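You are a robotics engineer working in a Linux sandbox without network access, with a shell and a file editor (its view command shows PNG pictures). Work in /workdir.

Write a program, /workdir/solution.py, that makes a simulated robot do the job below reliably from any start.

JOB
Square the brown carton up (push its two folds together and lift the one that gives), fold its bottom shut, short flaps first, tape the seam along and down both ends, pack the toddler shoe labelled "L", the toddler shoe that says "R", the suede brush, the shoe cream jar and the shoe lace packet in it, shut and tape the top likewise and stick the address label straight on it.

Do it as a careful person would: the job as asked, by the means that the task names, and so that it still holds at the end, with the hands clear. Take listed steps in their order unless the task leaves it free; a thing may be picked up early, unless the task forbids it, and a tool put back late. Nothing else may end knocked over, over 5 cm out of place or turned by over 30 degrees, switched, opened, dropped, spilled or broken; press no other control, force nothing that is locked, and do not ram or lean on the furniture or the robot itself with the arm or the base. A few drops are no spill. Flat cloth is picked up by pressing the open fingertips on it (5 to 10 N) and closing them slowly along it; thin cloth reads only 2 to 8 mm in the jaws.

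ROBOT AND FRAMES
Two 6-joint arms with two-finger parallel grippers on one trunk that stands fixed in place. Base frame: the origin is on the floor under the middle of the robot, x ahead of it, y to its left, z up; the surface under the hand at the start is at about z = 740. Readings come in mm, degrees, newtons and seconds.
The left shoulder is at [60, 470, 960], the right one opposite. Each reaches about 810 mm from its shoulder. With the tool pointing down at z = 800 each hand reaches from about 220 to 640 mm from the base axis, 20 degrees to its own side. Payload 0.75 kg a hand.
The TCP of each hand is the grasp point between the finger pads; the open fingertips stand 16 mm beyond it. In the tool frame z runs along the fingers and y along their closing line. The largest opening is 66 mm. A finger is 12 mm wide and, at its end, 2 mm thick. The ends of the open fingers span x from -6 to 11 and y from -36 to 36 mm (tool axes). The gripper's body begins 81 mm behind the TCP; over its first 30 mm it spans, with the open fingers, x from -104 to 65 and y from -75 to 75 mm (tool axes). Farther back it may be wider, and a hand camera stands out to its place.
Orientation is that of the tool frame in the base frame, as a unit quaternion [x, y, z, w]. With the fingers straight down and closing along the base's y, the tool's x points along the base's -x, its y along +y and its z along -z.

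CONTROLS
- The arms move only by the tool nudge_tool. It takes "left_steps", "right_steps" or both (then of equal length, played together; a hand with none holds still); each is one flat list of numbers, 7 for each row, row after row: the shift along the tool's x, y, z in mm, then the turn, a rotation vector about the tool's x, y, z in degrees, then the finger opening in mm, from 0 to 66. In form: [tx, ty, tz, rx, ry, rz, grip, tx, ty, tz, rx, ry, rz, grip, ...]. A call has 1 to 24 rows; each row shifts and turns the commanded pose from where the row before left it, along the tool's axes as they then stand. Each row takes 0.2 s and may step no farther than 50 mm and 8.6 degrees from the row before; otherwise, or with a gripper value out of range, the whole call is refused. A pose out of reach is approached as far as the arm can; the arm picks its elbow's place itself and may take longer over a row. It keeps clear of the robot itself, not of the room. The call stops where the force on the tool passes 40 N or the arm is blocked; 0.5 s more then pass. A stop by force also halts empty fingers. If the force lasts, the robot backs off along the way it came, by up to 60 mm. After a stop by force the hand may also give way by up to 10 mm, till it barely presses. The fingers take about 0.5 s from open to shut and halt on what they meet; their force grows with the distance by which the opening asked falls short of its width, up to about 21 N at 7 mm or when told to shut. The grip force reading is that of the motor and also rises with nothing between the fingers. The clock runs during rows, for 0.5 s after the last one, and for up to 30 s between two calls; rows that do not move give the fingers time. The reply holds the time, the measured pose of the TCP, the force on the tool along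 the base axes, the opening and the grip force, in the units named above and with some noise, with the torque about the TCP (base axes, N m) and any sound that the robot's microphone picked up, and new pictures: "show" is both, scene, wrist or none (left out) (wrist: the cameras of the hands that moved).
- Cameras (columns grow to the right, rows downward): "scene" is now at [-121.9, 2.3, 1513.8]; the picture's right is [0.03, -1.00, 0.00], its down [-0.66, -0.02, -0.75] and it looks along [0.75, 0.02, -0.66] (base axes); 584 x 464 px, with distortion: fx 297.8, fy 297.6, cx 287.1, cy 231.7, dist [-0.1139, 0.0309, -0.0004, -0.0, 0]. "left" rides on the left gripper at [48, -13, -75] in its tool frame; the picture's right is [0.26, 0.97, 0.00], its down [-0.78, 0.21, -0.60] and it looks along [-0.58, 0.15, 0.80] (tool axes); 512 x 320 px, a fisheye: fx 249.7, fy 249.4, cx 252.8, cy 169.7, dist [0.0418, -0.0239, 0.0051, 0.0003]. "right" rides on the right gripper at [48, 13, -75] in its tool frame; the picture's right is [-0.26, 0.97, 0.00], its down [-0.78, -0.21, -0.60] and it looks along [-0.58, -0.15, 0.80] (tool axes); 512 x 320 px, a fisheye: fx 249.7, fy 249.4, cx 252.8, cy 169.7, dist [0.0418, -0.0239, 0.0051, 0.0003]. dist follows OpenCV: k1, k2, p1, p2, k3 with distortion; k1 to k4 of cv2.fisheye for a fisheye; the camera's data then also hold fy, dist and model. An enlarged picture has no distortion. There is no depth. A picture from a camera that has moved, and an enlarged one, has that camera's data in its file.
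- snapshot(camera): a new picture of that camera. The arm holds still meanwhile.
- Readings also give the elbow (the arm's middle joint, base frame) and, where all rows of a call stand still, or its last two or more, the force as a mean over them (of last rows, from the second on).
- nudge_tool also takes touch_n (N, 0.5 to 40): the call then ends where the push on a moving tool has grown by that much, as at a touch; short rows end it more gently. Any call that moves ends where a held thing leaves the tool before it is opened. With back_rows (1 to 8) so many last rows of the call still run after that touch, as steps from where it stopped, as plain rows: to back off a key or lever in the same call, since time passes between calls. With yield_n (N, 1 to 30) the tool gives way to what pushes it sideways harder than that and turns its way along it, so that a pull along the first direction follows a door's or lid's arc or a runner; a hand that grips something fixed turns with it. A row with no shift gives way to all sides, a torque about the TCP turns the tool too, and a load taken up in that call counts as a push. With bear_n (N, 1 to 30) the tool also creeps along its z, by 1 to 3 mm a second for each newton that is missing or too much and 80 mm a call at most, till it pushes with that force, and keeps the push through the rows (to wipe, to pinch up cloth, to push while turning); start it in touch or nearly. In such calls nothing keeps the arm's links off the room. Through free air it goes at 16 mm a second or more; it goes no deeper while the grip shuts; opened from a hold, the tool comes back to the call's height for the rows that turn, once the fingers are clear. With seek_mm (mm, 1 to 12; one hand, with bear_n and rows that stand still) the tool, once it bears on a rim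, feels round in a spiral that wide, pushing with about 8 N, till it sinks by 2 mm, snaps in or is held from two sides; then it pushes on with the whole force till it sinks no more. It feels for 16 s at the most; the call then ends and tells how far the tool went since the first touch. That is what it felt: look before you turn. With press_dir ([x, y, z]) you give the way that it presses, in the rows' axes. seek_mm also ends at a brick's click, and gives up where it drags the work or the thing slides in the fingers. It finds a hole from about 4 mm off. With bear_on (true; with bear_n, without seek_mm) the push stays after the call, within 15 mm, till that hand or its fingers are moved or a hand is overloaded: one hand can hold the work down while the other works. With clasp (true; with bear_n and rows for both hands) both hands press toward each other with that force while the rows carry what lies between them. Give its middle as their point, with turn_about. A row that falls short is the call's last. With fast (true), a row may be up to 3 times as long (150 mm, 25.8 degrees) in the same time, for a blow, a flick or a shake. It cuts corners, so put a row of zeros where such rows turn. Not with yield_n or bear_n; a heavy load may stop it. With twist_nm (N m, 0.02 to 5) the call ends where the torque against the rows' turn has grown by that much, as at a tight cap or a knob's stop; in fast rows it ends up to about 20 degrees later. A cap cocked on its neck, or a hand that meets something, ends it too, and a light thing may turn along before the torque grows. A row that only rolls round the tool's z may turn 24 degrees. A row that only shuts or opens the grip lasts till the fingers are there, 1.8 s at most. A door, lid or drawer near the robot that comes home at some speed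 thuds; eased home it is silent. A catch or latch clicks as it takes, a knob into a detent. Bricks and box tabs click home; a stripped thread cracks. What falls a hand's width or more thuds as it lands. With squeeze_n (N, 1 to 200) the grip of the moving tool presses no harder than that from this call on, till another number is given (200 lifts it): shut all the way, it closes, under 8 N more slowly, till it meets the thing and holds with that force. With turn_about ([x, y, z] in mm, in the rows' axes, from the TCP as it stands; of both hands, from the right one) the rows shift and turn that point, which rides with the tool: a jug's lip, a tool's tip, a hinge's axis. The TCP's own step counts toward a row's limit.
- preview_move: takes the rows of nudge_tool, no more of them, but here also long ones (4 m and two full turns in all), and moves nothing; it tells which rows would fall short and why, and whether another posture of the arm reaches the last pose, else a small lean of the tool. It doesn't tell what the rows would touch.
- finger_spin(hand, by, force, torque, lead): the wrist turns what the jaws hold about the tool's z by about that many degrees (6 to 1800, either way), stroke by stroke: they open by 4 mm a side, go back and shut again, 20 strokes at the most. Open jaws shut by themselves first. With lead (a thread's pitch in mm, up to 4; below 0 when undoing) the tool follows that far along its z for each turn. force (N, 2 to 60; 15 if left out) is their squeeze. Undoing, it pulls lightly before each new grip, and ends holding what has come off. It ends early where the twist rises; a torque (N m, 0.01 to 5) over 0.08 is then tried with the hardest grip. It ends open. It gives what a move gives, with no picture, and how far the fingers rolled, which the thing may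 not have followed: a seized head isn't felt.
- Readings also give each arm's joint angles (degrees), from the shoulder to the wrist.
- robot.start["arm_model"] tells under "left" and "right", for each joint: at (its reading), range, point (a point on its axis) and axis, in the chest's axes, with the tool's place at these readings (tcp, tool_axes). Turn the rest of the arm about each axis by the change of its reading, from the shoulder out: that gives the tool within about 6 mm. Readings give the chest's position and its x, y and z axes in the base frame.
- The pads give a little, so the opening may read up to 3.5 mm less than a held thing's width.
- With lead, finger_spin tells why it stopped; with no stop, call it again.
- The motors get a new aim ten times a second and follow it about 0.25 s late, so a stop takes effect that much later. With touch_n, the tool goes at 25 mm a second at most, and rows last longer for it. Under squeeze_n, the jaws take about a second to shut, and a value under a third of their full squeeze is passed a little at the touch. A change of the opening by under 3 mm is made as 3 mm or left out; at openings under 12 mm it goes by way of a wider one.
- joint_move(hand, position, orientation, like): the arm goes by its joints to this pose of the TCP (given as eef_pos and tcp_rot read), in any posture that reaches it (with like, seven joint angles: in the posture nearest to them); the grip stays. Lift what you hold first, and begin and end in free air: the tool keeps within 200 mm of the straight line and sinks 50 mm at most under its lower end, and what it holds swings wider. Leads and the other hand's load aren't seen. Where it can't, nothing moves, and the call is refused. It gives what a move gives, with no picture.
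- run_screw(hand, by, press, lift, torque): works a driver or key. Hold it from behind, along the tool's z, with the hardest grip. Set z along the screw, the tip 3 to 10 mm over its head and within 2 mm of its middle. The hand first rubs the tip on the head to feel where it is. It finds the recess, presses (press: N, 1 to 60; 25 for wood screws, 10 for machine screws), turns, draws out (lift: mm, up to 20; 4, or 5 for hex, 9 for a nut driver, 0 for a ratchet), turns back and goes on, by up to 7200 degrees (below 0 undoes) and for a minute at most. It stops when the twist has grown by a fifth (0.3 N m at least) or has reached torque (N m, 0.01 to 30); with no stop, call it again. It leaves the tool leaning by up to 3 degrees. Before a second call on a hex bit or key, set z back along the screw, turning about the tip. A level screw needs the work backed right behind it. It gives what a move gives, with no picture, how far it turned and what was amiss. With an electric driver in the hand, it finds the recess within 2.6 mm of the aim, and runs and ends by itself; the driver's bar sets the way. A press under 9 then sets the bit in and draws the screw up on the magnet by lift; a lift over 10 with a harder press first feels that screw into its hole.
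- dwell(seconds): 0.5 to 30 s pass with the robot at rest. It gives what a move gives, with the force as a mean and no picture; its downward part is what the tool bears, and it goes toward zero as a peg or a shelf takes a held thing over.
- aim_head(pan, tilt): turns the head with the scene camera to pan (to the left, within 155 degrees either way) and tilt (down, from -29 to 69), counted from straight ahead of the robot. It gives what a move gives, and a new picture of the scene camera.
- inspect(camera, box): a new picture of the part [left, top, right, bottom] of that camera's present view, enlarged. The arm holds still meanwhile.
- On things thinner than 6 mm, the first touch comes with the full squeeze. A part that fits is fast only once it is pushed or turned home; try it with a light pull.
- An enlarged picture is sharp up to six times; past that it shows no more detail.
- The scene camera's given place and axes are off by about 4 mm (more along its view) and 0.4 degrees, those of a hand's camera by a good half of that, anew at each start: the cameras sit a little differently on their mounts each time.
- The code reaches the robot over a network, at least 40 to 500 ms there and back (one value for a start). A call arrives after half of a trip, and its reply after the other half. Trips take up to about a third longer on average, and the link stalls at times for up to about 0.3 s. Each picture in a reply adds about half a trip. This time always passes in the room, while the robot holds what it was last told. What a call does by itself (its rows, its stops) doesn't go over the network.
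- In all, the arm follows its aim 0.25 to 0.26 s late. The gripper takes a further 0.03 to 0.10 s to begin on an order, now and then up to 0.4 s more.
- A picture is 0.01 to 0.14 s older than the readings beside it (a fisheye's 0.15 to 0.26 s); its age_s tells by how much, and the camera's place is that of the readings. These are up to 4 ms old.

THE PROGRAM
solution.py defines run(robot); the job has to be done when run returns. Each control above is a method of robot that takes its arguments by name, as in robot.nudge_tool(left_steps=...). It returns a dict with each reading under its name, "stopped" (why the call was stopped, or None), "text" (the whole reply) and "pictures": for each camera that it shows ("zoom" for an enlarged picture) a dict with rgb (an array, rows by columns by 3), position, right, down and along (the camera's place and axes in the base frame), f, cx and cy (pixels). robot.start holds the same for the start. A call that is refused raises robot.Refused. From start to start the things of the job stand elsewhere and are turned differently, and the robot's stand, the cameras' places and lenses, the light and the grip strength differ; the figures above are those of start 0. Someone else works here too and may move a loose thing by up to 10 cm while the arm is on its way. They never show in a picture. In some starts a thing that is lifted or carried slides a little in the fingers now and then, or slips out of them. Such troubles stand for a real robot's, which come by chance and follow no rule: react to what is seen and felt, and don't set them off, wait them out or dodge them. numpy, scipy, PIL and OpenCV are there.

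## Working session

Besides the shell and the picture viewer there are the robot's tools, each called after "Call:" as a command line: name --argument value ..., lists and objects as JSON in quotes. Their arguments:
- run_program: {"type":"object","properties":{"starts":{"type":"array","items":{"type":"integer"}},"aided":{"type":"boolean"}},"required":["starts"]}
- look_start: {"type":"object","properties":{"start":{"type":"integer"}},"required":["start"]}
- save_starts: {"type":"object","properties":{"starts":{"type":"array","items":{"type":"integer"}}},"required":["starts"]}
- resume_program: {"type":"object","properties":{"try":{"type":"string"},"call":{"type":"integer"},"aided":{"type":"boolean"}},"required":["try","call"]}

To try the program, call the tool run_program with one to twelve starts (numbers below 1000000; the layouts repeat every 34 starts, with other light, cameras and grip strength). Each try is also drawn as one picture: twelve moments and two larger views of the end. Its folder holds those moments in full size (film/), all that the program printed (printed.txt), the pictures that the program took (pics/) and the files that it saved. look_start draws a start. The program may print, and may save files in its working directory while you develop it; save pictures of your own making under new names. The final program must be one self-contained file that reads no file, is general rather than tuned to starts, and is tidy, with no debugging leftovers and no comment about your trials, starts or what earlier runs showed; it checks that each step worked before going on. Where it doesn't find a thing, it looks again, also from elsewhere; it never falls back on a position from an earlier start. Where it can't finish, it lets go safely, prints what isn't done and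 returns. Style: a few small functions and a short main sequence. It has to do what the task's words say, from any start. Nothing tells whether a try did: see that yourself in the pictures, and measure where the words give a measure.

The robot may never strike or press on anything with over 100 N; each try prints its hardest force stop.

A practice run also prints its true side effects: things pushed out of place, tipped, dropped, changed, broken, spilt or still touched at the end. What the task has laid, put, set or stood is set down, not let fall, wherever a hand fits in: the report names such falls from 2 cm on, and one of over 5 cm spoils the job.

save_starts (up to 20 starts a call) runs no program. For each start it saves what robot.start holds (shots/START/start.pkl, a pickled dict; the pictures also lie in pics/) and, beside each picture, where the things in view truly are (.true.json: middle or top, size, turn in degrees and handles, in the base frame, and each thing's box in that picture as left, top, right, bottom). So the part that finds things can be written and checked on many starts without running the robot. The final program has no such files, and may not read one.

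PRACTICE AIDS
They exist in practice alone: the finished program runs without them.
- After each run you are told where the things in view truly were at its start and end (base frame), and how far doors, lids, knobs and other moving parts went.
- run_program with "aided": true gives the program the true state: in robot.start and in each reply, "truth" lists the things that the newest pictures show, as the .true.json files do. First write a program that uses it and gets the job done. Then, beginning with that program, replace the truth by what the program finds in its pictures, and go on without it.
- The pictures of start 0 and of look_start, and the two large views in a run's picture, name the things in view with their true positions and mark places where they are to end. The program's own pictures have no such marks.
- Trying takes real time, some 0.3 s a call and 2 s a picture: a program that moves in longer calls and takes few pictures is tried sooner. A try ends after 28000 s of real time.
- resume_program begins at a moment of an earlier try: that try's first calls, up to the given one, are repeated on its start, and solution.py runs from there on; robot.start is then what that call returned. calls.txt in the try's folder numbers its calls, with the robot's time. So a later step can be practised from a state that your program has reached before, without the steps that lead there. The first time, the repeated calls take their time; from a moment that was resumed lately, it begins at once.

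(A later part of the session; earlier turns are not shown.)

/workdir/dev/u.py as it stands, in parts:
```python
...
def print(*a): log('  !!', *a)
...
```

View /workdir/v/a.png

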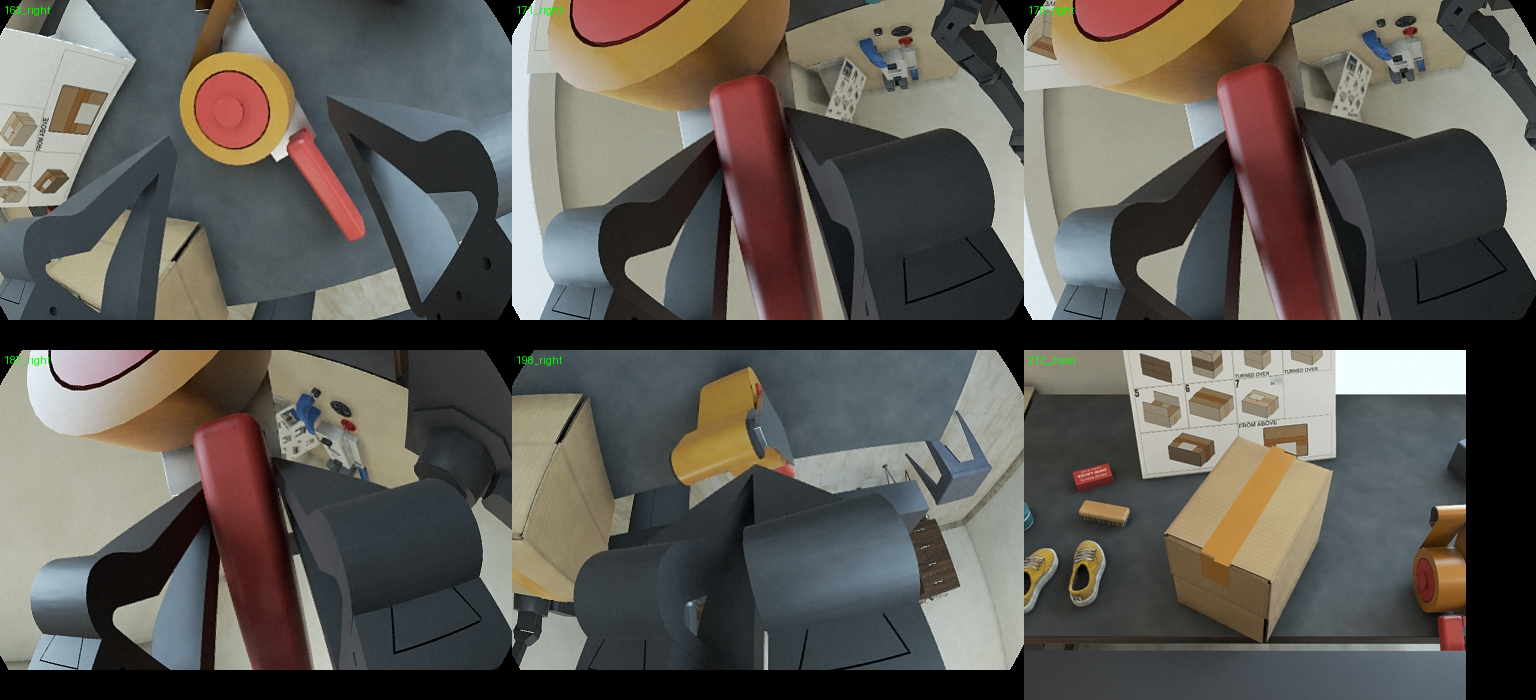

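```bash
cd /workdir; python3 tools/tv.py 123 3422 172 188; python3 tools/tv.py 123 3456 168 183; cat src/b_rig.py
```

```text
172 nudge oll_down/dev_roll/roll |l [411 -11 918] off [2 -4 21] F [-1 1 14] q3 65 q5 -66 |r [138 120 990] off [-12 3 2] F [-8 15 -7] q3 81 q5 64 Fb=90 Kb=90 Kt=1 Lb=90 Lw=88 Rb=90 [336, -95, 876] y-26 t90 rip 
173 nudge oll_tape/dev_roll/roll |r [178 95 1076] off [0 2 -1] F [-1 13 -3] q3 84 q5 46   
174 nudge oll_tape/dev_roll/roll |r [311 23 1196] off [0 1 0] F [4 11 1] q3 76 q5 39  snap 
175 nudge pt/tape_seam/roll_tape |l [472 174 1059] off [-2 0 1] F [-2 0 -4] q3 63 q5 -92   
176 nudge put_gun/bring_gun_back |r [467 -337 945] off [4 69 70] F [-14 -3 -9] q3 59 q5 106   
177 nudge put_gun/bring_gun_back   
178 nudge /check_hold/dev_f/snap Fb=90 Kb=90 Lb=90 Rb=90 [336, -95, 876] y-26 t90  
179 nudge put_gun/bring_gun_back |r [467 -336 946] off [-1 3 -2] F [13 5 -3] q3 66 q5 104   
180 nudge /bring_gun_back/settle   
181 nudge empt/tape_seam/put_gun |r [467 -336 921] off [0 0 -2] F [1 0 -1] q3 69 q5 100   
182 nudge empt/tape_seam/put_gun |r [457 -337 768] off [1 0 -1] F [1 -1 2] q3 127 q5 9   
183 nudge ev_let/let_gun_go/jaws   
184 nudge gun/dev_let/let_gun_go |r [405 -343 853] off [2 -1 0] F [6 2 -2] q3 136 q5 13   
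185 joint ape_seam/park/go/swing |r [297 -490 1075] off [-2 0 2] F [0 2 -5] q3 115 q5 84   
186 inspe carton_view/dev_f/zoom Fb=90 Kb=90 Kt=1 Lb=90 Lw=88 Rb=90 [336, -95, 876] y-26 t90  
187 inspe _on/tape_on/dev_f/zoom Fb=90 Kb=90 Kt=1 Lb=90 Lw=88 Rb=90 [336, -95, 876] y-26 t90  
188 joint pe_on/tape_on/go/swing |r [611 -407 1206] off [1 0 -2] F [-7 -2 -2] q3 94 q5 11   
168 nudge oll_down/dev_roll/roll |l [415 -14 918] off [1 -3 20] F [1 -1 14] q3 65 q5 -66 |r [141 114 990] off [-10 2 3] F [-7 15 -7] q3 84 q5 63 Fb=90 Kb=90 Kt=2 Lb=90 Lw=88 Rb=90 [342, -97, 876] y-26 t90 rip 
169 nudge oll_tape/dev_roll/roll |r [182 90 1076] off [0 -1 -1] F [-1 11 -3] q3 86 q5 46   
170 nudge oll_tape/dev_roll/roll |r [315 19 1196] off [0 0 1] F [4 11 2] q3 76 q5 40  snap 
171 nudge pt/tape_seam/roll_tape |l [474 171 1059] off [1 0 0] F [-2 0 -5] q3 63 q5 -92   
172 nudge put_gun/bring_gun_back |r [468 -336 945] off [7 68 71] F [-14 -3 -8] q3 59 q5 105   
173 nudge put_gun/bring_gun_back   
174 nudge /check_hold/dev_f/snap Fb=90 Kb=90 Lb=90 Rb=90 [342, -97, 876] y-26 t90  
175 nudge put_gun/bring_gun_back |r [468 -337 946] off [1 0 -2] F [13 5 -4] q3 67 q5 103   
176 nudge /bring_gun_back/settle   
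177 nudge empt/tape_seam/put_gun |r [468 -337 921] off [1 0 1] F [2 1 -1] q3 70 q5 99   
178 nudge empt/tape_seam/put_gun |r [458 -338 768] off [1 -2 -1] F [2 -2 1] q3 128 q5 9   
179 nudge ev_let/let_gun_go/jaws   
180 nudge gun/dev_let/let_gun_go |r [404 -344 853] off [2 -2 1] F [7 1 -3] q3 138 q5 12   
181 joint ape_seam/park/go/swing |r [297 -490 1075] off [-2 0 2] F [0 0 -4] q3 115 q5 84   
182 inspe carton_view/dev_f/zoom Fb=90 Kb=90 Kt=2 Lb=90 Lw=88 Rb=90 [342, -97, 876] y-26 t90  
183 inspe _on/tape_on/dev_f/zoom Fb=90 Kb=90 Kt=2 Lb=90 Lw=88 Rb=90 [342, -97, 876] y-26 t90  


# ---------------------------------------------------------------- moving the arms

class Arm:
    """One arm: what it reads, what it was told, and how its true pose differs from the reading."""

    def __init__(self, hand, reply):
        self.hand, self.side = hand, SIDE[hand]
        self.zero, self.shift, self.mount = np.zeros(6), np.zeros(3), pose()
        self.drag, self.trim = np.zeros(6), np.zeros(6)
        self.grip = 66.0
        self.unload()
        self.read(reply)
        self.rebase()

    def unload(self):
        """The burden is the weight in the hand, with where it acts; the cargo is the outline of what is held."""
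        self.burden, self.cargo = np.zeros(4), np.zeros((0, 3))

    def read(self, reply):
        self.raw = pose(reply[self.hand + '_eef_pos'], Rotation.from_quat(reply[self.hand + '_tcp_rot']).as_matrix())
        self.joints = np.delete(reply[self.hand + '_joint angles'], 2)
        self.width = reply[self.hand + '_gripper_width']

    def rebase(self):
        self.sent, self.aim, self.q = self.raw, self.tcp, self.joints.copy()

    def placed(self, q):
        return shifted(arm_frames(self.side, q + self.zero)[-1], self.shift)

    def error(self, q):
        """What turns a pose as read at the joint angles q into the true one."""
        return self.placed(q) @ inv(arm_frames(self.side, q)[-1])

    @property
    def tcp(self):
        return self.error(self.joints) @ self.raw

    def solve(self, t):
        qs = [q - self.zero for q in postures(self.side, shifted(t, -self.shift))]
        if not qs or joint_room(nearest(qs, self.q)) < 0:
            raise Refusal(f'a place is out of reach of the {self.hand} arm')
        return nearest(qs, self.q)

    def whirls(self, t):
        """Whether the step to t turns a joint too far for one row; with a straight elbow, its friction would read as a blow."""
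        most = np.interp(self.q[2], (48, 80), (4, 16))
        return np.abs(self.solve(t) - self.q).max() > most and gap(self.aim, t) + size(twist(self.aim, t)) > 0.5

    def lead(self, t):
        """The pose to ask for so that the soft joints, with their friction and load, come to rest at t."""
        q = self.solve(t)
        self.drag = np.clip(self.drag + (q - self.q) / 0.4, -1, 1)
        self.trim = self.trim * np.exp(-np.abs(q - self.q).max() / 15)
        self.q, self.aim = q, t
        f = arm_frames(self.side, q)
        held = torques(self.side, f, self.burden[:3], -UP * self.burden[3])
        load = held[1] + sum(m * size(f[i][:2, 3] - f[0][:2, 3]) for i, m in ((2, 0.0085), (4, 0.0060), (6, 0.0045)))
        friction = vec(0.13, 0.58 + 0.09 * load, 0.42 + 0.15 * held[2], 0.05, 0.3, 0.15)
        sag = vec(0, 0.28 + 0.18 * load, 0.25, 0, 0.05, 0) + held * vec(0, 0.06, 0.25, 1.2, 1.1, 5.5)
        return arm_frames(self.side, q - sag + friction * self.drag + self.trim)[-1]

    def pushing(self, t, force, where=(0, 0, 16)):
        """The pose to aim at so that the hand, held up at t, pushes with that force."""
        q = self.solve(t)
        give = torques(self.side, arm_frames(self.side, q + self.zero), where, force) * vec(0.3, 0.15, 0.2, 0.8, 0.6, 3.5)
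        return self.placed(q + give)

    def rows_to(self, goal, n):
        rows = []
        for k in range(n, 0, -1):
            step = blend(self.sent, goal, 1 / k)
            rows.append([*(inv(self.sent) @ step)[:3, 3], *twist(self.sent, step), self.grip])
            self.sent = step
        return np.round(rows, 4).tolist()

    def clearance(self, q, blocks):
        f = arm_frames(self.side, q + self.zero)
        hand = at(f[6], np.vstack([hand_points(self.grip), self.cargo]))
        forearm = np.linspace(f[2][:3, 3], f[4][:3, 3], 7)
        return min(distance(hand, blocks + arm_boxes(self.side, q)[:2]), distance(forearm, blocks) - 45)


@contextmanager
def tentatively(*arms):
    """Forgets what the arms were about to be told if the move is refused."""
    before = [dict(vars(arm)) for arm in arms]
    try:
        yield
    except Refusal:
        for arm, was in zip(arms, before):
            vars(arm).update(was)
        raise


def route(arm, goal, blocks):
    """Joint angles to pass through, in straight lines of joint space, so that the arm keeps clear of the blocks."""
    reach = vec(9, 9, 7, 3, 4, 2)
    span = lambda a, b: size((a - b) * reach)
    ends = [(q, arm.clearance(q, blocks) - 4) for q in (arm.joints, goal)]

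    def free(a, b):
        way = np.linspace(a, b, 2 + int(span(a, b) / 25))
        way = np.random.default_rng(0).permutation(way)
        return all(arm.clearance(q, blocks) > min(35, *(c + 0.12 * span(q, e) for e, c in ends)) for q in way)

    if free(arm.joints, goal):
        return [goal]
    rng, trees = np.random.default_rng(1), ([[arm.joints]], [[goal]])
    for n in range(600):
        via = arm.joints + rng.uniform() * (goal - arm.joints) + rng.normal(0, 60 + n, 6) / reach
        via = np.clip(via, LIMITS[0] + vec(12, 12, 43, 12, 12, 12), LIMITS[1] - vec(12, 12, 40, 12, 12, 12))
        ways = [min(tree, key=lambda way: span(way[-1], via)) + [via] for tree in trees]
        joined = [free(*way[-2:]) for way in ways]
        if all(joined):
            return ways[0][1:] + ways[1][-2::-1]
        for tree, way, ok in zip(trees, ways, joined):
            tree += [way] * ok
    raise Trouble(f'the {arm.hand} arm finds no free way')


class Rig:
    """The robot, with what is known of the things on the table."""

    def __init__(self, robot):
        self.robot = robot
        self.arms = {hand: Arm(hand, robot.start) for hand in SIDE}
        self.left, self.right = self.arms.values()
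        self.head_mount, self.overview = pose(), None
        self.blocks, self.places, self.packed, self.flaws = {}, {}, [], []
        self.carton = self.leaflet = self.work = self.gun_home = self.hold = self.holder = self.labelling = None
        self.fails = 0

    @contextmanager
    def without(self, name):
        """Leaves that thing out of what is in the way."""
        kept = self.blocks.pop(name, [])
        try:
            yield
        finally:
            self.blocks.setdefault(name, kept)

    def call(self, control, **args):
        try:
            reply = getattr(self.robot, control)(**args)
        except self.robot.Refused as refusal:
            raise Refusal(f'{control} was refused: {refusal}')
        if 'left_eef_pos' in reply:
            for arm in self.arms.values():
                arm.read(reply)
        if reply.get('stopped'):
            for hand, arm in self.arms.items():
                arm.sent = arm.raw
                if hand + '_steps' in args or hand == args.get('hand'):
                    arm.rebase()
            raise Trouble(reply['stopped'])
        return reply

    def move(self, speed=150, spin=40, grip=None, rest=0, touch=None, **paths):
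        """Leads one hand or both through poses; grip is one opening or one for each hand."""
        paths = {self.arms[hand]: [p] if isinstance(p, np.ndarray) else p for hand, p in paths.items()}
        for arm in paths if grip is not None else []:
            arm.grip = grip[arm.hand] if isinstance(grip, dict) else grip
        steps = [[arm.aim for arm in paths]]
        for k in range(max(map(len, paths.values()))):
            legs = [(a, p[min(k, len(p) - 1)]) for a, p in zip(steps[-1], paths.values())]
            n = 1 + int(max(max(gap(a, b) / min(speed / 5, 35), size(twist(a, b)) / min(spin / 5, 6.5)) for a, b in legs) - 1e-6)
            steps += [[blend(a, b, (i + 1) / n) for a, b in legs] for i in range(n)]
        rows, steps = {arm.hand + '_steps': [] for arm in paths}, steps[1:] + steps[-1:] * rest
        with tentatively(*paths):
            while steps:
                if any(arm.whirls(t) for arm, t in zip(paths, steps[0])):
                    steps.insert(0, [blend(arm.aim, t, 0.5) for arm, t in zip(paths, steps[0])])
                    continue
                goals = {arm: arm.lead(t) for arm, t in zip(paths, steps.pop(0))}
                n = 1 + int(max(max(gap(arm.sent, t) / 48, size(twist(arm.sent, t)) / 8.4) for arm, t in goals.items()))
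                for arm, t in goals.items():
                    rows[arm.hand + '_steps'] += arm.rows_to(t, n)
        options = {'touch_n': touch} if touch else {}
        for k in range(0, len(next(iter(rows.values()))), 24):
            self.call('nudge_tool', **{name: sum(r[k:k + 24], []) for name, r in rows.items()}, **options)

    def settle(self, *hands, tries=2):
        """Takes out what is left between aim and pose in free air."""
        for _ in range(tries):
            off = [arm for arm in map(self.arms.get, hands) if gap(arm.tcp, arm.aim) > 1.5]
            for arm in off:
                arm.trim = arm.trim + np.clip(0.9 * (arm.q - arm.solve(arm.tcp)), -2, 2)
            if off:
                self.move(rest=1, **{arm.hand: arm.aim for arm in off})

    def jaws(self, hand, width):
        self.move(grip=width, rest=2, **{hand: self.arms[hand].aim})
        return self.arms[hand].width

    def swing(self, hand, q):
        """Moves the arm by its joints; if the robot refuses that, the hand is led along the same way."""
        arm = self.arms[hand]
        try:
            with tentatively(arm):
                arm.q, arm.trim, arm.drag = q, np.zeros(6), np.sign(np.round(q - arm.joints))
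                arm.sent = arm.lead(arm.placed(q))
                self.call('joint_move', hand=hand, position=arm.sent[:3, 3].tolist(), like=np.insert(q, 2, 0).tolist(),
                          orientation=Rotation.from_matrix(arm.sent[:3, :3]).as_quat().tolist())
        except Refusal:
            self.move(**{hand: [arm.placed(between) for between in np.linspace(arm.joints, q, 24)]})
            expect(np.abs(arm.joints - q).max() < 15, f'the {hand} arm has not taken up its posture')

    def obstacles(self, hand):
        other = self.right if hand == 'left' else self.left
        return FIXTURES + sum(self.blocks.values(), []) + arm_boxes(other.side, other.joints + other.zero, other.width)

    def go(self, hand, path, grip=None):
        """Takes the hand round all that is known to the start of the path, in the posture that suits the whole path."""
        arm = self.arms[hand]
        costs = [(np.abs(track[0] - arm.zero - arm.joints).max() + np.abs(track[:, 3]).mean() + 30 * max(0, 12 - spare), track[0])
                 for spare, track in tracks(arm.side, [shifted(t, -arm.shift) for t in path])]
        if not costs:
            raise Refusal(f'a place is out of reach of the {hand} arm')
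        goal = min(costs, key=lambda cost: cost[0])[1] - arm.zero
        start = arm.joints
        for via in route(arm, goal, self.obstacles(hand)):
            for q in straight_parts(arm.side, start, via):
                self.swing(hand, q)
            start = via
        if grip is not None:
            arm.grip = grip

    def park(self, *hands):
        for hand in hands:
            self.go(hand, [point((300, 490 * SIDE[hand], 1060), 0, 80)])

    def snap(self, hand):
        arm = self.arms[hand]
        view = View(self.call('nudge_tool', show='wrist', **{hand + '_steps': [0] * 6 + [arm.grip]})['pictures'][hand])
        view.pose = arm.error(arm.joints) @ view.given @ arm.mount
        hide_fingers(view, arm.side, arm.width)
        return view

    def zoom(self, centre, half):
        """The scene camera's view of what lies within half of centre."""
        high, wide = self.overview.rgb.shape[:2]
        reach = min(half * self.overview.f[1] / size(centre - self.overview.pose[:3, 3]), high / 2 - 1) * vec(wide / high, 1)
        middle = np.clip(self.overview.project(centre)[0], reach, (wide, high) - reach)
        part = [int(v) for v in (*middle - reach, *middle + reach)]
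        view = View(self.call('inspect', camera='scene', box=part)['pictures']['zoom'])
        view.pose = view.given @ self.head_mount
        for arm in self.arms.values():
            for frame, half in arm_boxes(arm.side, arm.joints + arm.zero, arm.width):
                view.hide(at(frame, shell(-half - 4, half + 4, 999)))
        return view


def straight_parts(side, a, b):
    """Splits a joint move till the tool keeps near the straight line of each part, as joint_move demands."""
    way = np.array([arm_frames(side, q)[-1][:3, 3] for q in np.linspace(a, b, 7)])
    if np.linalg.norm(way - np.linspace(way[0], way[-1], 7), axis=1).max() < 150 and way[:, 2].min() > way[[0, -1], 2].min() - 30:
        return [b]
    return straight_parts(side, a, (a + b) / 2) + straight_parts(side, (a + b) / 2, b)
```

```bash
cd /workdir; cat > solution.py <<'E'
def run(robot):
    print(robot.start['text'][:1200])
    print(robot.start.get('stopped'))
    r = robot.inspect(camera='scene', box=[250, 130, 500, 330])
    for t in r.get('truth', []):
        if 'gun' in t['name']:
            print(t)
E
grep -l "" runs/*/printed.txt | wc -l; grep -h -o -E "Trouble while trying to [a-z ]+: .{0,70}" runs/{9[0-9],1[0-2][0-9]}_*/printed.txt | sed -E 's/[0-9]+/N/g; s/(first|second|third|fourth|fifth)/nth/' | sort | uniq -c | sort -rn | head -50
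```

```text
35
      6 Trouble while trying to square the carton up: the folds do not give
      5 Trouble while trying to put the tape gun back: the gun is not where it was
      4 Trouble while trying to tape the bottom: the gun is not where it was
      4 Trouble while trying to stand the carton bottom up: the carton is not to be seen as it should be
      1 Trouble while trying to tape the bottom: stopped in row N (right hand): the force on the tool passed its limit
      1 Trouble while trying to start the other short flap: the short flap has sprung open
      1 Trouble while trying to stand the carton bottom up: a place is out of reach of the left arm
      1 Trouble while trying to pack the nth thing: the shoe is not where it was
      1 Trouble while trying to pack the nth thing: the jar is not where it was
      1 Trouble while trying to pack the nth thing: the brush is not in the fingers
      1 Trouble while trying to pack the nth thing: stopped in row N (left hand): the held thing left the tool; the comman
      1 Trouble while trying to pack the nth thing: stopped (left hand): the held thing left the tool; the commanded pose grep: runs/9[0-9]_*/printed.txt: No such file or directory
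```

Call:
resume_program --try "122_start3422" --call 164 --aided true

```text
start 3422: the program ran to its end; ended at 321 s after 1 calls; force stops 0; side effects: none; picture: runs/124_start3422/film.png
truly, at the start (base frame, mm): brown carton middle [406.0, 71.0, 742.0], turned -89.0 degrees; toddler shoe middle [349.0, 369.0, 762.0], turned -9.0 degrees; brown carton inside top [362.0, 70.0, 828.0], turned -89.0 degrees; toddler shoe middle [366.0, 276.0, 762.0], turned 0.0 degrees; suede brush middle [504.0, 261.0, 754.0], turned -102.0 degrees; shoe cream jar middle [492.0, 434.0, 759.0], turned 140.0 degrees; shoe lace packet middle [605.0, 307.0, 751.0], turned 111.0 degrees; address label middle [601.0, -538.0, 815.0], turned -60.0 degrees; brown carton back bottom flap middle [316.0, -101.0, 752.0], turned to 0.0 degrees (shut 90.0, open 0.0); brown carton back wall middle [410.0, -99.0, 752.0], turned to 178.0 degrees (shut 90.0, open 0.0); brown carton front bottom flap middle [313.0, 69.0, 742.0], turned to 0.0 degrees (shut 90.0, open 0.0); brown carton left bottom flap middle [316.0, 104.0, 749.0], turned to 0.0 degrees (shut 90.0, open 0.0); brown carton left wall middle [406.0, 106.0, 749.0], turned to 2.0 degrees (shut 90.0, open 0.0); brown carton back top flap middle [504.0, -97.0, 752.0], turned to 0.0 degrees (shut 90.0, open 0.0); brown carton left top flap middle [496.0, 108.0, 749.0], turned to 0.0 degrees (shut 90.0, open 0.0); brown carton front top flap middle [500.0, 73.0, 742.0], turned to 0.0 degrees (shut 90.0, open 0.0)
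truly, at the end (base frame, mm): brown carton middle [340.0, -96.0, 876.0], turned -27.0 degrees; toddler shoe middle [349.0, 369.0, 762.0], turned -9.0 degrees; brown carton inside top [379.0, -18.0, 921.0], turned -27.0 degrees; toddler shoe middle [366.0, 276.0, 762.0], turned 0.0 degrees; suede brush middle [503.0, 265.0, 754.0], turned -103.0 degrees; shoe cream jar middle [492.0, 434.0, 759.0], turned 140.0 degrees; shoe lace packet middle [605.0, 307.0, 751.0], turned 111.0 degrees; address label middle [601.0, -538.0, 815.0], turned -60.0 degrees; red tape gun middle [340.0, -333.0, 785.0], turned 11.0 degrees; brown carton back bottom flap middle [404.0, 18.0, 927.0], turned to 90.3 degrees (shut 90.0, open 0.0); brown carton back wall middle [423.0, 57.0, 876.0], turned to 92.3 degrees (shut 90.0, open 0.0); brown carton left bottom flap middle [311.0, 14.0, 923.0], turned to 90.0 degrees (shut 90.0, open 0.0); brown carton right bottom flap middle [453.0, -53.0, 923.0], turned to 90.0 degrees (shut 90.0, open 0.0); brown carton right wall middle [491.0, -74.0, 876.0], turned to 87.7 degrees (shut 90.0, open 0.0); brown carton front bottom flap middle [359.0, -57.0, 927.0], turned to 90.2 degrees (shut 90.0, open 0.0); label feeder middle [624.0, -526.0, 777.0], turned -60.0 degrees
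truly, parts that move: brown carton back bottom flap turns from 90 (shut) to 0 (open) degrees: 0 at the start, -2.5 to 90.3 on the way, 90.3 at the end; brown carton back wall turns from 90 (shut) to 0 (open) degrees: 178 at the start, 87.9 to 178 on the way, 92.3 at the end; brown carton front bottom flap turns from 90 (shut) to 0 (open) degrees: 0 at the start, -1.9 to 90.3 on the way, 90.2 at the end; brown carton left bottom flap turns from 90 (shut) to 0 (open) degrees: 0 at the start, 0 to 118.2 on the way, 90 at the end; brown carton left wall turns from 90 (shut) to 0 (open) degrees: 2 at the start, 2 to 92.1 on the way, 87.7 at the end; brown carton back top flap turns from 90 (shut) to 0 (open) degrees: 0 at the start, -0.4 to 4.7 on the way, 1.8 at the end; brown carton left top flap turns from 90 (shut) to 0 (open) degrees: 0 at the start, 0 to 0.1 on the way, 0.1 at the end; brown carton front top flap turns from 90 (shut) to 0 (open) degrees: 0 at the start, -1.9 to 3.8 on the way, 0.7 at the end
time_s: 321.1
left_eef_pos: [483.8, 172.1, 1061.4]
left_tcp_rot: [-0.503, 0.705, -0.281, -0.413]
left_contact_force: [-7.4, 0.8, -2.9]
left_wrist_torque: [-0.08, -0.09, 0.15]
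left_gripper_width: 0.0
left_gripper_force: 25.5
left_joint angles: [15.7, 30.5, 0.0, 64.7, -120.3, -91.4, -95.4]
left_elbow: [255.8, 415.1, 1188.1]
right_eef_pos: [470.8, -336.2, 947.9]
right_tcp_rot: [0.973, 0.06, -0.221, 0.005]
right_contact_force: [-2.1, -0.1, -0.3]
right_wrist_torque: [-0.03, -0.2, 0.0]
right_gripper_width: 0.0
right_gripper_force: 18.9
right_joint angles: [15.9, 34.6, 0.0, 64.0, 4.9, 106.4, -170.9]
right_elbow: [270.8, -410.0, 1173.0]
right joints allow a turn about the tool's z of: [340.0, 0.0]
chest position: [-0.1, -0.0, 960.0]
chest axes: [[1.0, 0.0, 0.0], [0.0, 1.0, 0.0], [0.0, 0.0, 1.0]]
head pan, tilt: [0.0, 52.1]
stopped in row 6 (right hand): the held thing left the tool; the commanded pose is now the measured one
stopped in row 6 (right hand): the held thing left the tool; the commanded pose is now the measured one
{'name': 'red tape gun', 'centre': [340.0, -333.0, 785.0], 'size': [307.0, 125.0, 58.0], 'yaw': 11.0, 'tilt': 90, 'foot_top_z': [658.0, 911.0], 'handles': [[251.0, -351.0, 757.0]]}
```

```bash
cd /workdir; ls runs | tr '\n' ' '
```

```text
002_start1 004_start7 005_start7 006_start7 007_start10 007_start12 007_start13 008_start12 009_start12 010_start12 011_start12 012_start12 013_start12 014_start12 015_start12 016_start12 017_start12 018_start12 019_start12 020_start12 021_start12 022_start12 023_start12 024_start12 025_start12 026_start12 027_start12 028_start12 029_start12 030_start12 031_start12 032_start12 033_start12 034_start12 035_start12 036_start12 037_start12 038_start12 039_start12 040_start12 041_start12 042_start12 043_start12 044_start12 045_start12 046_start12 047_start12 048_start12 049_start12 050_start12 051_start12 052_start12 053_start12 054_start12 055_start12 056_start12 057_start12 058_start12 059_start12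 060_start12 061_start12 062_start12 063_start12 064_start12 065_start12 066_start10 066_start12 066_start17 066_start19 066_start21 066_start27 066_start28 066_start29 066_start31 066_start32 066_start6 066_start8 067_start12 067_start27 067_start29 067_start6 068_start12 068_start27 068_start29 068_start6 069_start12 069_start27 069_start29 069_start6 070_start12 070_start17 070_start27 070_start6 071_start12 071_start17 071_start27 071_start6 072_start6 073_start12 073_start17 073_start27 073_start6 074_start12 075_start12 076_start17 076_start27 076_start29 076_start6 077_start17 077_start19 077_start28 077_start29 077_start36 077_start48 077_start54 077_start6 077_start65 077_start8 078_start0 078_start12 078_start17 078_start6 079_start12 080_start12 081_start12 082_start0 082_start12 082_start17 082_start6 083_start40 083_start44 083_start51 083_start52 083_start61 083_start63 083_start70 083_start99 084_start12 084_start28 084_start29 084_start51 084_start61 084_start63 085_start51 085_start63 086_start63 087_start12 087_start28 087_start61 087_start63 088_start28 088_start51 088_start52 088_start61 088_start63 088_start70 089_start51 089_start52 089_start61 089_start63 090_start51 090_start52 090_start61 090_start70 091_start28 091_start5 091_start51 091_start52 091_start63 091_start70 092_start63 093_start63 094_start63 095_start63 096_start63 097_start63 098_start63 099_start39 099_start53 099_start62 099_start73 099_start86 099_start97 100_start131 100_start96 101_start136 101_start137 101_start139 101_start140 101_start142 101_start144 101_start146 101_start147 101_start149 101_start151 102_start144 103_start144 104_start144 105_start140 105_start142 105_start146 105_start151 109_start1003 109_start1019 109_start1021 109_start1044 109_start1050 109_start1051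 109_start1056 109_start146 110_start1021 111_start1019 111_start1044 111_start1056 111_start144 112_start1019 113_start1003 113_start1021 113_start1025 113_start1027 113_start1029 113_start1032 114_start1003 114_start1034 114_start1036 114_start1038 114_start1039 114_start1040 114_start1041 114_start1042 115_start1036 116_start1003 117_start1036 117_start1039 117_start1043 117_start1045 117_start1046 117_start1047 117_start1048 118_start2040 118_start2043 118_start2064 118_start2068 118_start2069 118_start2072 119_start2064 119_start2068 120_start2064 120_start2072 121_start2042 121_start2044 121_start2046 121_start2048 121_start2050 121_start2051 121_start2102 122_start3402 122_start3404 122_start3410 122_start3413 122_start3415 122_start3422 122_start3424 122_start3430 122_start3431 122_start3433 123_start3422 123_start3456 124_start3422 
```

```bash
cd /workdir; cat src/e_things.py; cat src/j_plan.py
```

```text
# ---------------------------------------------------------------- finding the loose things

def prism(outline, *heights):
    return np.array([(x, y, z) for x, y in outline for z in heights], float)


def circle(x, y, r):
    return [(x + r * cos(a), y + r * sin(a)) for a in range(0, 360, 15)]


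def oblong(length, width, x=0, y=0):
    return list(product((x - length / 2, x + length / 2), (y - width / 2, y + width / 2)))


SOLE = [(x, s * y) for x, y in ((-63, 3), (-59, 11), (-49, 18), (-34, 21), (24, 26), (44, 23), (59, 16), (64, 3))
        for s in (1, -1)]
UPPER_OF_SHOE = [(x, s * y, z) for x, y, z in ((-67, 5, 42), (-62, 13, 37), (-36, 20, 34), (9, 15, 45), (39, 23, 27), (61, 7, 28))
                 for s in (1, -1)]
SHAPES = {'shoe': [np.vstack([prism(SOLE, 1, 12), UPPER_OF_SHOE])],
          'brush': [np.vstack([prism(oblong(94, 33), 14, 27), prism(oblong(86, 26), 4)])],
          'jar': [prism(circle(0, 0, 26), 1, 38)],
          'packet': [prism(oblong(75, 40), 0, 22)],
          'gun': [prism(circle(37, 9, 55), 5, 52), prism(oblong(125, 19, -89.5, -17), 12, 45)],
          'label': [prism(oblong(114, 76), 75)]}


def stands_out(view, near):
    """How much each pixel differs from the grey table round that place: 0 for the table or a shadow, 1 for a thing."""
    rgb = cv2.GaussianBlur(view.rgb, (0, 0), 0.6).astype(np.float32) + 8
    round_it = view.project(np.c_[near[:2] + shell((-130, -130, 0), (130, 130, 0), 12)[:, :2], np.full(1058, TABLE)])
    samples = np.array([view.sample(rgb[..., c], round_it) for c in range(3)]).T
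    samples = samples[np.isfinite(samples[:, 0])]
    if len(samples) < 20:
        return np.zeros(rgb.shape[:2], np.float32)
    vivid = np.ptp(samples, axis=1) / samples.max(1) + samples.max(1) / 400
    ratio = rgb / np.median(samples[vivid <= np.percentile(vivid, 40)], axis=0).astype(np.float32)
    return np.tanh(1.6 * np.ptp(ratio, axis=2) + 0.7 * np.clip(ratio.mean(2) - 1.5, 0, None))


def silhouette(view, points, step=7):
    """Points along the outline that this convex body shows, with the way out and the way along at each."""
    eye, middle = view.pose[:3, 3], points.mean(0)
    rays = at(inv(pose(eye, Rotation.align_vectors([middle - eye], [UP])[0].as_matrix())), points)
    hull = points[cv2.convexHull((1000 * rays[:, :2] / rays[:, 2:]).astype(np.float32), returnPoints=False)[:, 0]]
    rows = [(a + (b - a) * s, (b - a) / size(b - a)) for a, b in zip(hull, np.roll(hull, -1, 0))
            for n in [1 + int(size(b - a) / step)] for s in (np.arange(n) + 0.5) / n]
    on, along = np.array(rows).transpose(1, 0, 2)
    return on, (on + 0.05 * (on - middle), on + along)


def fit_outlines(view, parts, placed, z, reaches, step=7):
    """The pose placed(z) that lays the parts' outlines, (body, image), on the images' edges, and the share that fits."""
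    scale = view.f[0] / gap(view.pose, placed(z))
    for reach in reaches:
        outlines = [silhouette(view, at(placed(z), body), step) for body, _ in parts]
        edges = [find_edges(view, image, on, outer, reach, 0.18) for (_, image), (on, outer) in zip(parts, outlines)]
        own = [at(inv(placed(z)), on) for on, _ in outlines]
        residual = lambda z: np.concatenate([misfit(view, at(placed(z), p), e) for p, e in zip(own, edges)])
        z = improve(residual, z, scale * reach / 2.5, rounds=2)
    seen = sum(np.isfinite(view.sample(parts[0][1], view.project(on))).sum() for on, _ in outlines)
    return placed(z), (np.abs(residual(z)) < 2.5 * scale).sum() / max(seen, 0.6 * sum(map(len, own)))


def fit_shape(view, image, shape, guess):
    placed = lambda z: guess @ move_by(*z[:2] * 25) @ turn(UP, z[2] * 15)
    return fit_outlines(view, [(body, image) for body in shape], placed, np.zeros(3), (12, 7, 4, 3))


def likeness(view, kind, near):
    """How much each pixel looks like a part of that kind of thing, and an image whose edges are its outline."""
    if kind == 'label':
        white = cv2.GaussianBlur(view.rgb.min(2).astype(np.float32) / 255, (0, 0), 0.6)
        scale = view.f[0] / size(near - view.pose[:3, 3])
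        plain = cv2.morphologyEx(white, cv2.MORPH_CLOSE, np.ones((1 + 2 * int(4 * scale),) * 2))
        whitest = np.clip(1 - (cv2.dilate(plain, np.ones((1 + 2 * int(22 * scale),) * 2)) - plain) / 0.07, 0, 1)
        ink = np.tanh(cv2.GaussianBlur(plain - white, (0, 0), 4 * scale) / 0.04)
        return whitest * np.clip(2 * plain, 0, 1) + ink * np.clip(3 * plain - 1, 0, 1) / 2, 5 * plain
    apart = stands_out(view, near)
    red, teal = view.colour((-30, 17), 0.25, 0.1), view.colour((120, 220), 0.2, 0.1)
    if kind == 'gun':
        return np.maximum(view.colour((-30, 45), 0.25, 0.2), 0.6 * apart), apart + view.rgb[..., 0] / 255
    return {'jar': teal, 'packet': red}.get(kind, apart * (1 - red) * (1 - teal)), apart


def hollowness(view, shoe):
    """How much darker a shoe is in its opening than round its middle."""
    def red(low, high):
        return np.nanmedian(np.r_[128, view.sample(view.rgb[..., 0] + 5.0, view.project(at(shoe, shell(low, high, 4))))])

    return max(0, 1 - red((-42, -5, 37), (-10, 5, 38)) / red((8, -14, 30), (44, 14, 31)))


def find(view, kind, window):
    """What looks like things of that kind in the window, as (sureness, pose), the surest first."""
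    like, edges = likeness(view, kind, vec(np.mean(window[:2]), np.mean(window[2:]), TABLE))
    yaws = {'jar': [0], 'gun': range(-60, 49, 6), 'label': range(-45, 46, 5), 'shoe': range(0, 360, 12)}
    found = []
    for fill, guess in likely_places(view, like, SHAPES[kind], window, yaws.get(kind, range(0, 180, 12)))[:5]:
        fits = [fit_shape(view, edges, SHAPES[kind], guess @ turn(UP, a)) for a in ((0, 180) if kind == 'shoe' else (0,))]
        place, share = max(fits, key=lambda f: hollowness(view, f[0]))
        found.append((fill * share * (2 * hollowness(view, place) ** 2 if kind == 'shoe' else 1), place))
    found.sort(key=lambda f: -f[0])
    return [f for n, f in enumerate(found) if all(gap(f[1], other) > 45 for _, other in found[:n])]


def find_placard(view):
    """The foot of the leaflet that stands at the back of the table."""
    foot = [prism([(0, -215), (0, 215), (130, 250), (130, -250)], 0)]
    return likely_places(view, stands_out(view, vec(500, 380, TABLE)), foot, (560, 860, -200, 260), range(-20, 21, 2), 5)[0][1]


# ---------------------------------------------------------------- where to work

USUAL = spot(375, -10, 62)


def clear_of_things(rig, points):
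    return distance(points, sum(rig.blocks.values(), [STAND]))


def ease(rig, hand, path, width=0, hold=pose(), cargo=(), least=0):
    """The least room that this way of the hand, or of the cargo it holds, has to joint limits (degrees) and to things (mm)."""
    points = np.vstack([at(hold, hand_points(width)), np.reshape(cargo, (-1, 3))])
    return min(room(SIDE[hand], [t @ hold for t in path]), clear_of_things(rig, np.vstack([at(t, points) for t in path])) - least)


def shutting_eases(rig, work):
    """The room for each of the tightest moves that shut and tape the carton where it stands."""
    yield clear_of_things(rig, corners(panels(work, flaps(), flaps(-8, -8, -8, -8)), 25)) - 10
    yield 2 * room(-1, [gun_at(work, *key) @ on_gun() for key in FAR_END + FAR_CORNER]) - 28
    for keys in (NEAR_CORNER + NEAR_END + CUT, [OVER_FAR_END] + FAR_END + FAR_CORNER + [(0, 0, 12)]):
        yield ease(rig, 'right', [gun_at(work, *key) for key in keys], 22, on_gun(), GUN_POINTS, -4)
    for hand, side in SIDE.items():
        yield ease(rig, hand, [on_short(work, side, a) for a in (30, 70, 124)])
        yield ease(rig, hand, [on_long_edge(work, side, a) for a in (0, 45, 90)])
    yield ease(rig, 'left', [wedge(work, 10, 60, 14), wedge(work, 0, -35)], 66)


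def packing_eases(rig, work):
    for name in set(WANTED['left']) - set(rig.packed):
        yield room(1, plan_lowering(work, kind_of(name), rig.packed, 0)) + 2


def turning_eases(rig, high, low):
    for hand, side in SIDE.items():
        way = [raised(clasp(turned(high, low, a), side, a, 25 * (a % 180 == 0)), -20 * (a == 180)) for a in range(0, 181, 20)]
        yield ease(rig, hand, way, 66 * (side > 0), least=-8 * (side > 0))


def upright_eases(rig, high, low):
    yield from turning_eases(rig, high, low)
    yield from shutting_eases(rig, low)
    yield from packing_eases(rig, low)


def lying_eases(rig, flat, work):
    """The room for each of the moves that square the flat carton and stand it up at the place."""
    yield clear_of_things(rig, corners([flat_box(flat), box(flat, (-137, -124, 0), (137, 124, 177))], 25)) - 5
    yield 2 * room(-1, [at_right_fold(flat, 90)]) - 28
    yield ease(rig, 'left', [at_left_fold(flat, a, 10) for a in (0, 64, 90)], least=-6)
    yield ease(rig, 'right', [at_right_fold(flat, a, 18 * (a == 0) - 5) for a in range(0, 89, 22)], 60, least=-2)
    for hand, side in SIDE.items():
        yield ease(rig, hand, lying_short(flat, side)[::3] + lying_short(flat, side)[-1:], least=-5)
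    yield ease(rig, 'left', [on_tube(flat)])
    yield ease(rig, 'left', before_flap(flat, on_long_flap()), 40)
    yield ease(rig, 'left', raising(flat, work), 0, on_long_flap(), shell((-88, -123, -137), (88, 123, 0), 45))


def best_place(places, eases):
    """The place whose least ease, less its cost, is greatest; places are (cost, pose)."""
    best, top = None, -np.inf
    for cost, place in sorted(places, key=lambda p: p[0]):
        merit = 15 - cost
        for value in eases(place) if merit > top else ():
            merit = min(merit, value - cost)
            if merit <= top:
                break
        if merit > top:
            best, top = place, merit
    return best


def choose_work_place(rig, height, usual, eases):
    places = [(abs(x - usual[0]) / 15 + abs(y - usual[1]) / 30 + abs(yaw - yaw_of(USUAL)) / 3, spot(x, y, yaw, height))
              for x, y, yaw in product(range(345, 416, 10), range(-55, 126, 15), range(46, 71, 4))]
    with rig.without('carton'):
        return best_place(places, eases)


def choose_flat_place(rig, flat, work):
    """Where to square the carton: where it lies if there is room enough."""
    places = [(0, flat)] + [(9 + abs(x - 400) / 40 + abs(dy) / 30 + abs(yaw - yaw_of(flat)) / 10, spot(x, flat[1, 3] + dy, yaw))
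                            for x, dy, yaw in product(range(355, 491, 15), range(-60, 41, 10), range(-10, 21, 5))]
    with rig.without('carton'):
        return best_place(places, lambda place: lying_eases(rig, place, work))
```

```bash
cd /workdir; grep -n -A75 "^WANTED" src/i_pack.py | head -130; grep -n -A32 "def likely_places" src/c_view.py; grep -n -B1 -A12 "def or_else" src/*.py; cat tools/mk.py; ls dev 2>/dev/null
```

```text
64:def likely_places(view, image, shape, window, yaws, step=4):
65-    """Poses in the window (x from, to, y from, to) where the image fills the shape but not a ring round it, best first."""
66-    body = np.vstack(shape)
67-    level = move_by(z=TABLE + (body[:, 2].min() + body[:, 2].max()) / 2)
68-    eye = at(inv(level), view.pose[:3, 3]) - (np.mean(window[:2]), np.mean(window[2:]), 0)
69-    far = np.linalg.norm(body[:, :2], axis=1).max()
70-    ring = max(3, int(far / 7 / step))
71-    n = int((far + np.ptp(body[:, 2])) / step) + ring
72-    xs, ys = (np.arange(low - n * step, high + n * step, step) for low, high in (window[:2], window[2:]))
73-    plan = view.flat(np.where(view.hidden, 0, image - 0.2).astype(np.float32), level, xs, ys)
74-    found = []
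75-    for yaw in yaws:
76-        inside = np.zeros((2 * n + 1, 2 * n + 1), np.float32)
77-        for part in shape:
78-            rays = at(inv(level) @ spot(0, 0, yaw), part) - eye
79-            shadow = eye - rays * eye[2] / rays[:, 2:]
80-            cv2.fillConvexPoly(inside, cv2.convexHull((16 * (shadow[:, 1::-1] / step + n)).astype(np.int32)), 1, shift=4)
81-        round_it = cv2.dilate(inside, None, iterations=ring) - inside
82-        score = cv2.matchTemplate(plan, inside / inside.sum() - round_it / round_it.sum(), cv2.TM_CCORR)
83-        for _ in range(4):
84-            i, j = np.unravel_index(score.argmax(), score.shape)
85-            found.append((float(score[i, j]), spot(xs[i + n], ys[j + n], yaw)))
86-            cv2.circle(score, (int(j), int(i)), int(far / step), -1, -1)
87-    places = []
88-    for score, t in sorted(found, key=lambda f: -f[0]):
89-        if all(gap(t, other) > 0.7 * far for _, other in places):
90-            places.append((score, t))
91-    return places
92-
93-
94-def find_edges(view, image, points, outer, reach, least, either=False):
95-    """Searches within reach of the points for where the image falls off most toward the outer points, or changes either way.
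96-
src/a_kin.py-29-@contextmanager
src/a_kin.py:30:def or_else(undo):
src/a_kin.py-31-    """Undoes a step that meets trouble, as far as that can be done."""
src/a_kin.py-32-    try:
src/a_kin.py-33-        yield
src/a_kin.py-34-    except Trouble:
src/a_kin.py-35-        for _ in range(3):
src/a_kin.py-36-            with suppress(Trouble):
src/a_kin.py-37-                undo()
src/a_kin.py-38-                break
src/a_kin.py-39-        raise
src/a_kin.py-40-
src/a_kin.py-41-
src/a_kin.py-42-# ---------------------------------------------------------------- geometry
"""mk.py exp.py [run[_start] mark]: build solution.py from src/ + dev/hook.py + experiment; mk.py final: src/ alone"""
import sys,pickle,glob,os
src=''.join(open(p).read() for p in sorted(glob.glob('/workdir/src/*.py')))
if sys.argv[1]!='final':
    st=None; name=None
    if len(sys.argv)>2:
        r=sys.argv[2].split('_'); d=glob.glob('/workdir/runs/%03d_%s'%(int(r[0]),'start'+r[1] if len(r)>1 else '*'))[0]
        name=sys.argv[3]; st=pickle.load(open(d+'/states.pkl','rb'))[name]; print(os.path.basename(d),'call',st[0])
    src+=open('/workdir/dev/hook.py').read()+'\n'+''.join(open('/workdir/dev/'+p).read() for p in sys.argv[1].split(','))+'\nFROM = %r\nSTATE = %r\n'%(name,st)
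compile(src,'s','exec')
open('/workdir/solution.py','w').write(src)
base.py
c12.py
cal2.py
d1.py
e1.py
e10.py
e11.py
e12.py
e13.py
e14.py
e15.py
e16.py
e2.py
e3.py
e4.py
e5.py
e6.py
e7.py
e8.py
e9.py
hook.py
j1.py
j2.py
j3.py
j4.py
j5.py
j6.py
j7.py
j8.py
k1.py
k2.py
kin.py
m.py
n1.py
n2.py
n3.py
n4.py
n5.py
n6.py
n7.py
p1.py
p2.py
s1.py
st.py
t.py
tp.py
u.py
until.py
x1.py
x10.py
x11.py
x2.py
x3.py
x5.py
x6.py
x7.py
x8.py
x9.py
```

```bash
cd /workdir; for f in runs/1[01]*/log.txt runs/12*/log.txt; do grep -H -i "left the tool" $f | cut -c1-170; done 2>/dev/null | head -30
```

```text
runs/101_start140/log.txt:   #349 STOP ['tape_seam', 'put_gun', 'bring_gun_back', 'move'] stopped in row 6 (right hand): the held thing left the tool; the commanded pose 
runs/109_start1003/log.txt:   #387 STOP ['dev_main', 'attempt', 'pack_one', 'move'] stopped in row 3 (left hand): the held thing left the tool; the commanded pose is now 
runs/109_start1003/log.txt:  !! Trouble while trying to pack the first thing: stopped in row 3 (left hand): the held thing left the tool; the commanded pose is now the me
runs/109_start1050/log.txt:   #224 STOP ['dev_main', 'attempt', 'pack_one', 'move'] stopped in row 3 (left hand): the held thing left the tool; the commanded pose is now 
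runs/109_start1050/log.txt:  !! Trouble while trying to pack the first thing: stopped in row 3 (left hand): the held thing left the tool; the commanded pose is now the me
runs/114_start1036/log.txt:   #227 STOP ['dev_main', 'attempt', 'pack_one', 'move'] stopped in row 3 (left hand): the held thing left the tool; the commanded pose is now 
runs/114_start1036/log.txt:  !! Trouble while trying to pack the first thing: stopped in row 3 (left hand): the held thing left the tool; the commanded pose is now the me
runs/114_start1038/log.txt:   #237 STOP ['dev_main', 'attempt', 'pack_one', 'move'] stopped in row 3 (left hand): the held thing left the tool; the commanded pose is now 
runs/114_start1038/log.txt:  !! Trouble while trying to pack the first thing: stopped in row 3 (left hand): the held thing left the tool; the commanded pose is now the me
runs/114_start1041/log.txt:   #169 STOP ['tape_seam', 'take_gun', 'lift_gun', 'move'] stopped in row 9 (right hand): the held thing left the tool; the commanded pose is n
runs/114_start1041/log.txt:  !! Trouble while trying to tape the bottom: stopped in row 9 (right hand): the held thing left the tool; the commanded pose is now the measur
```

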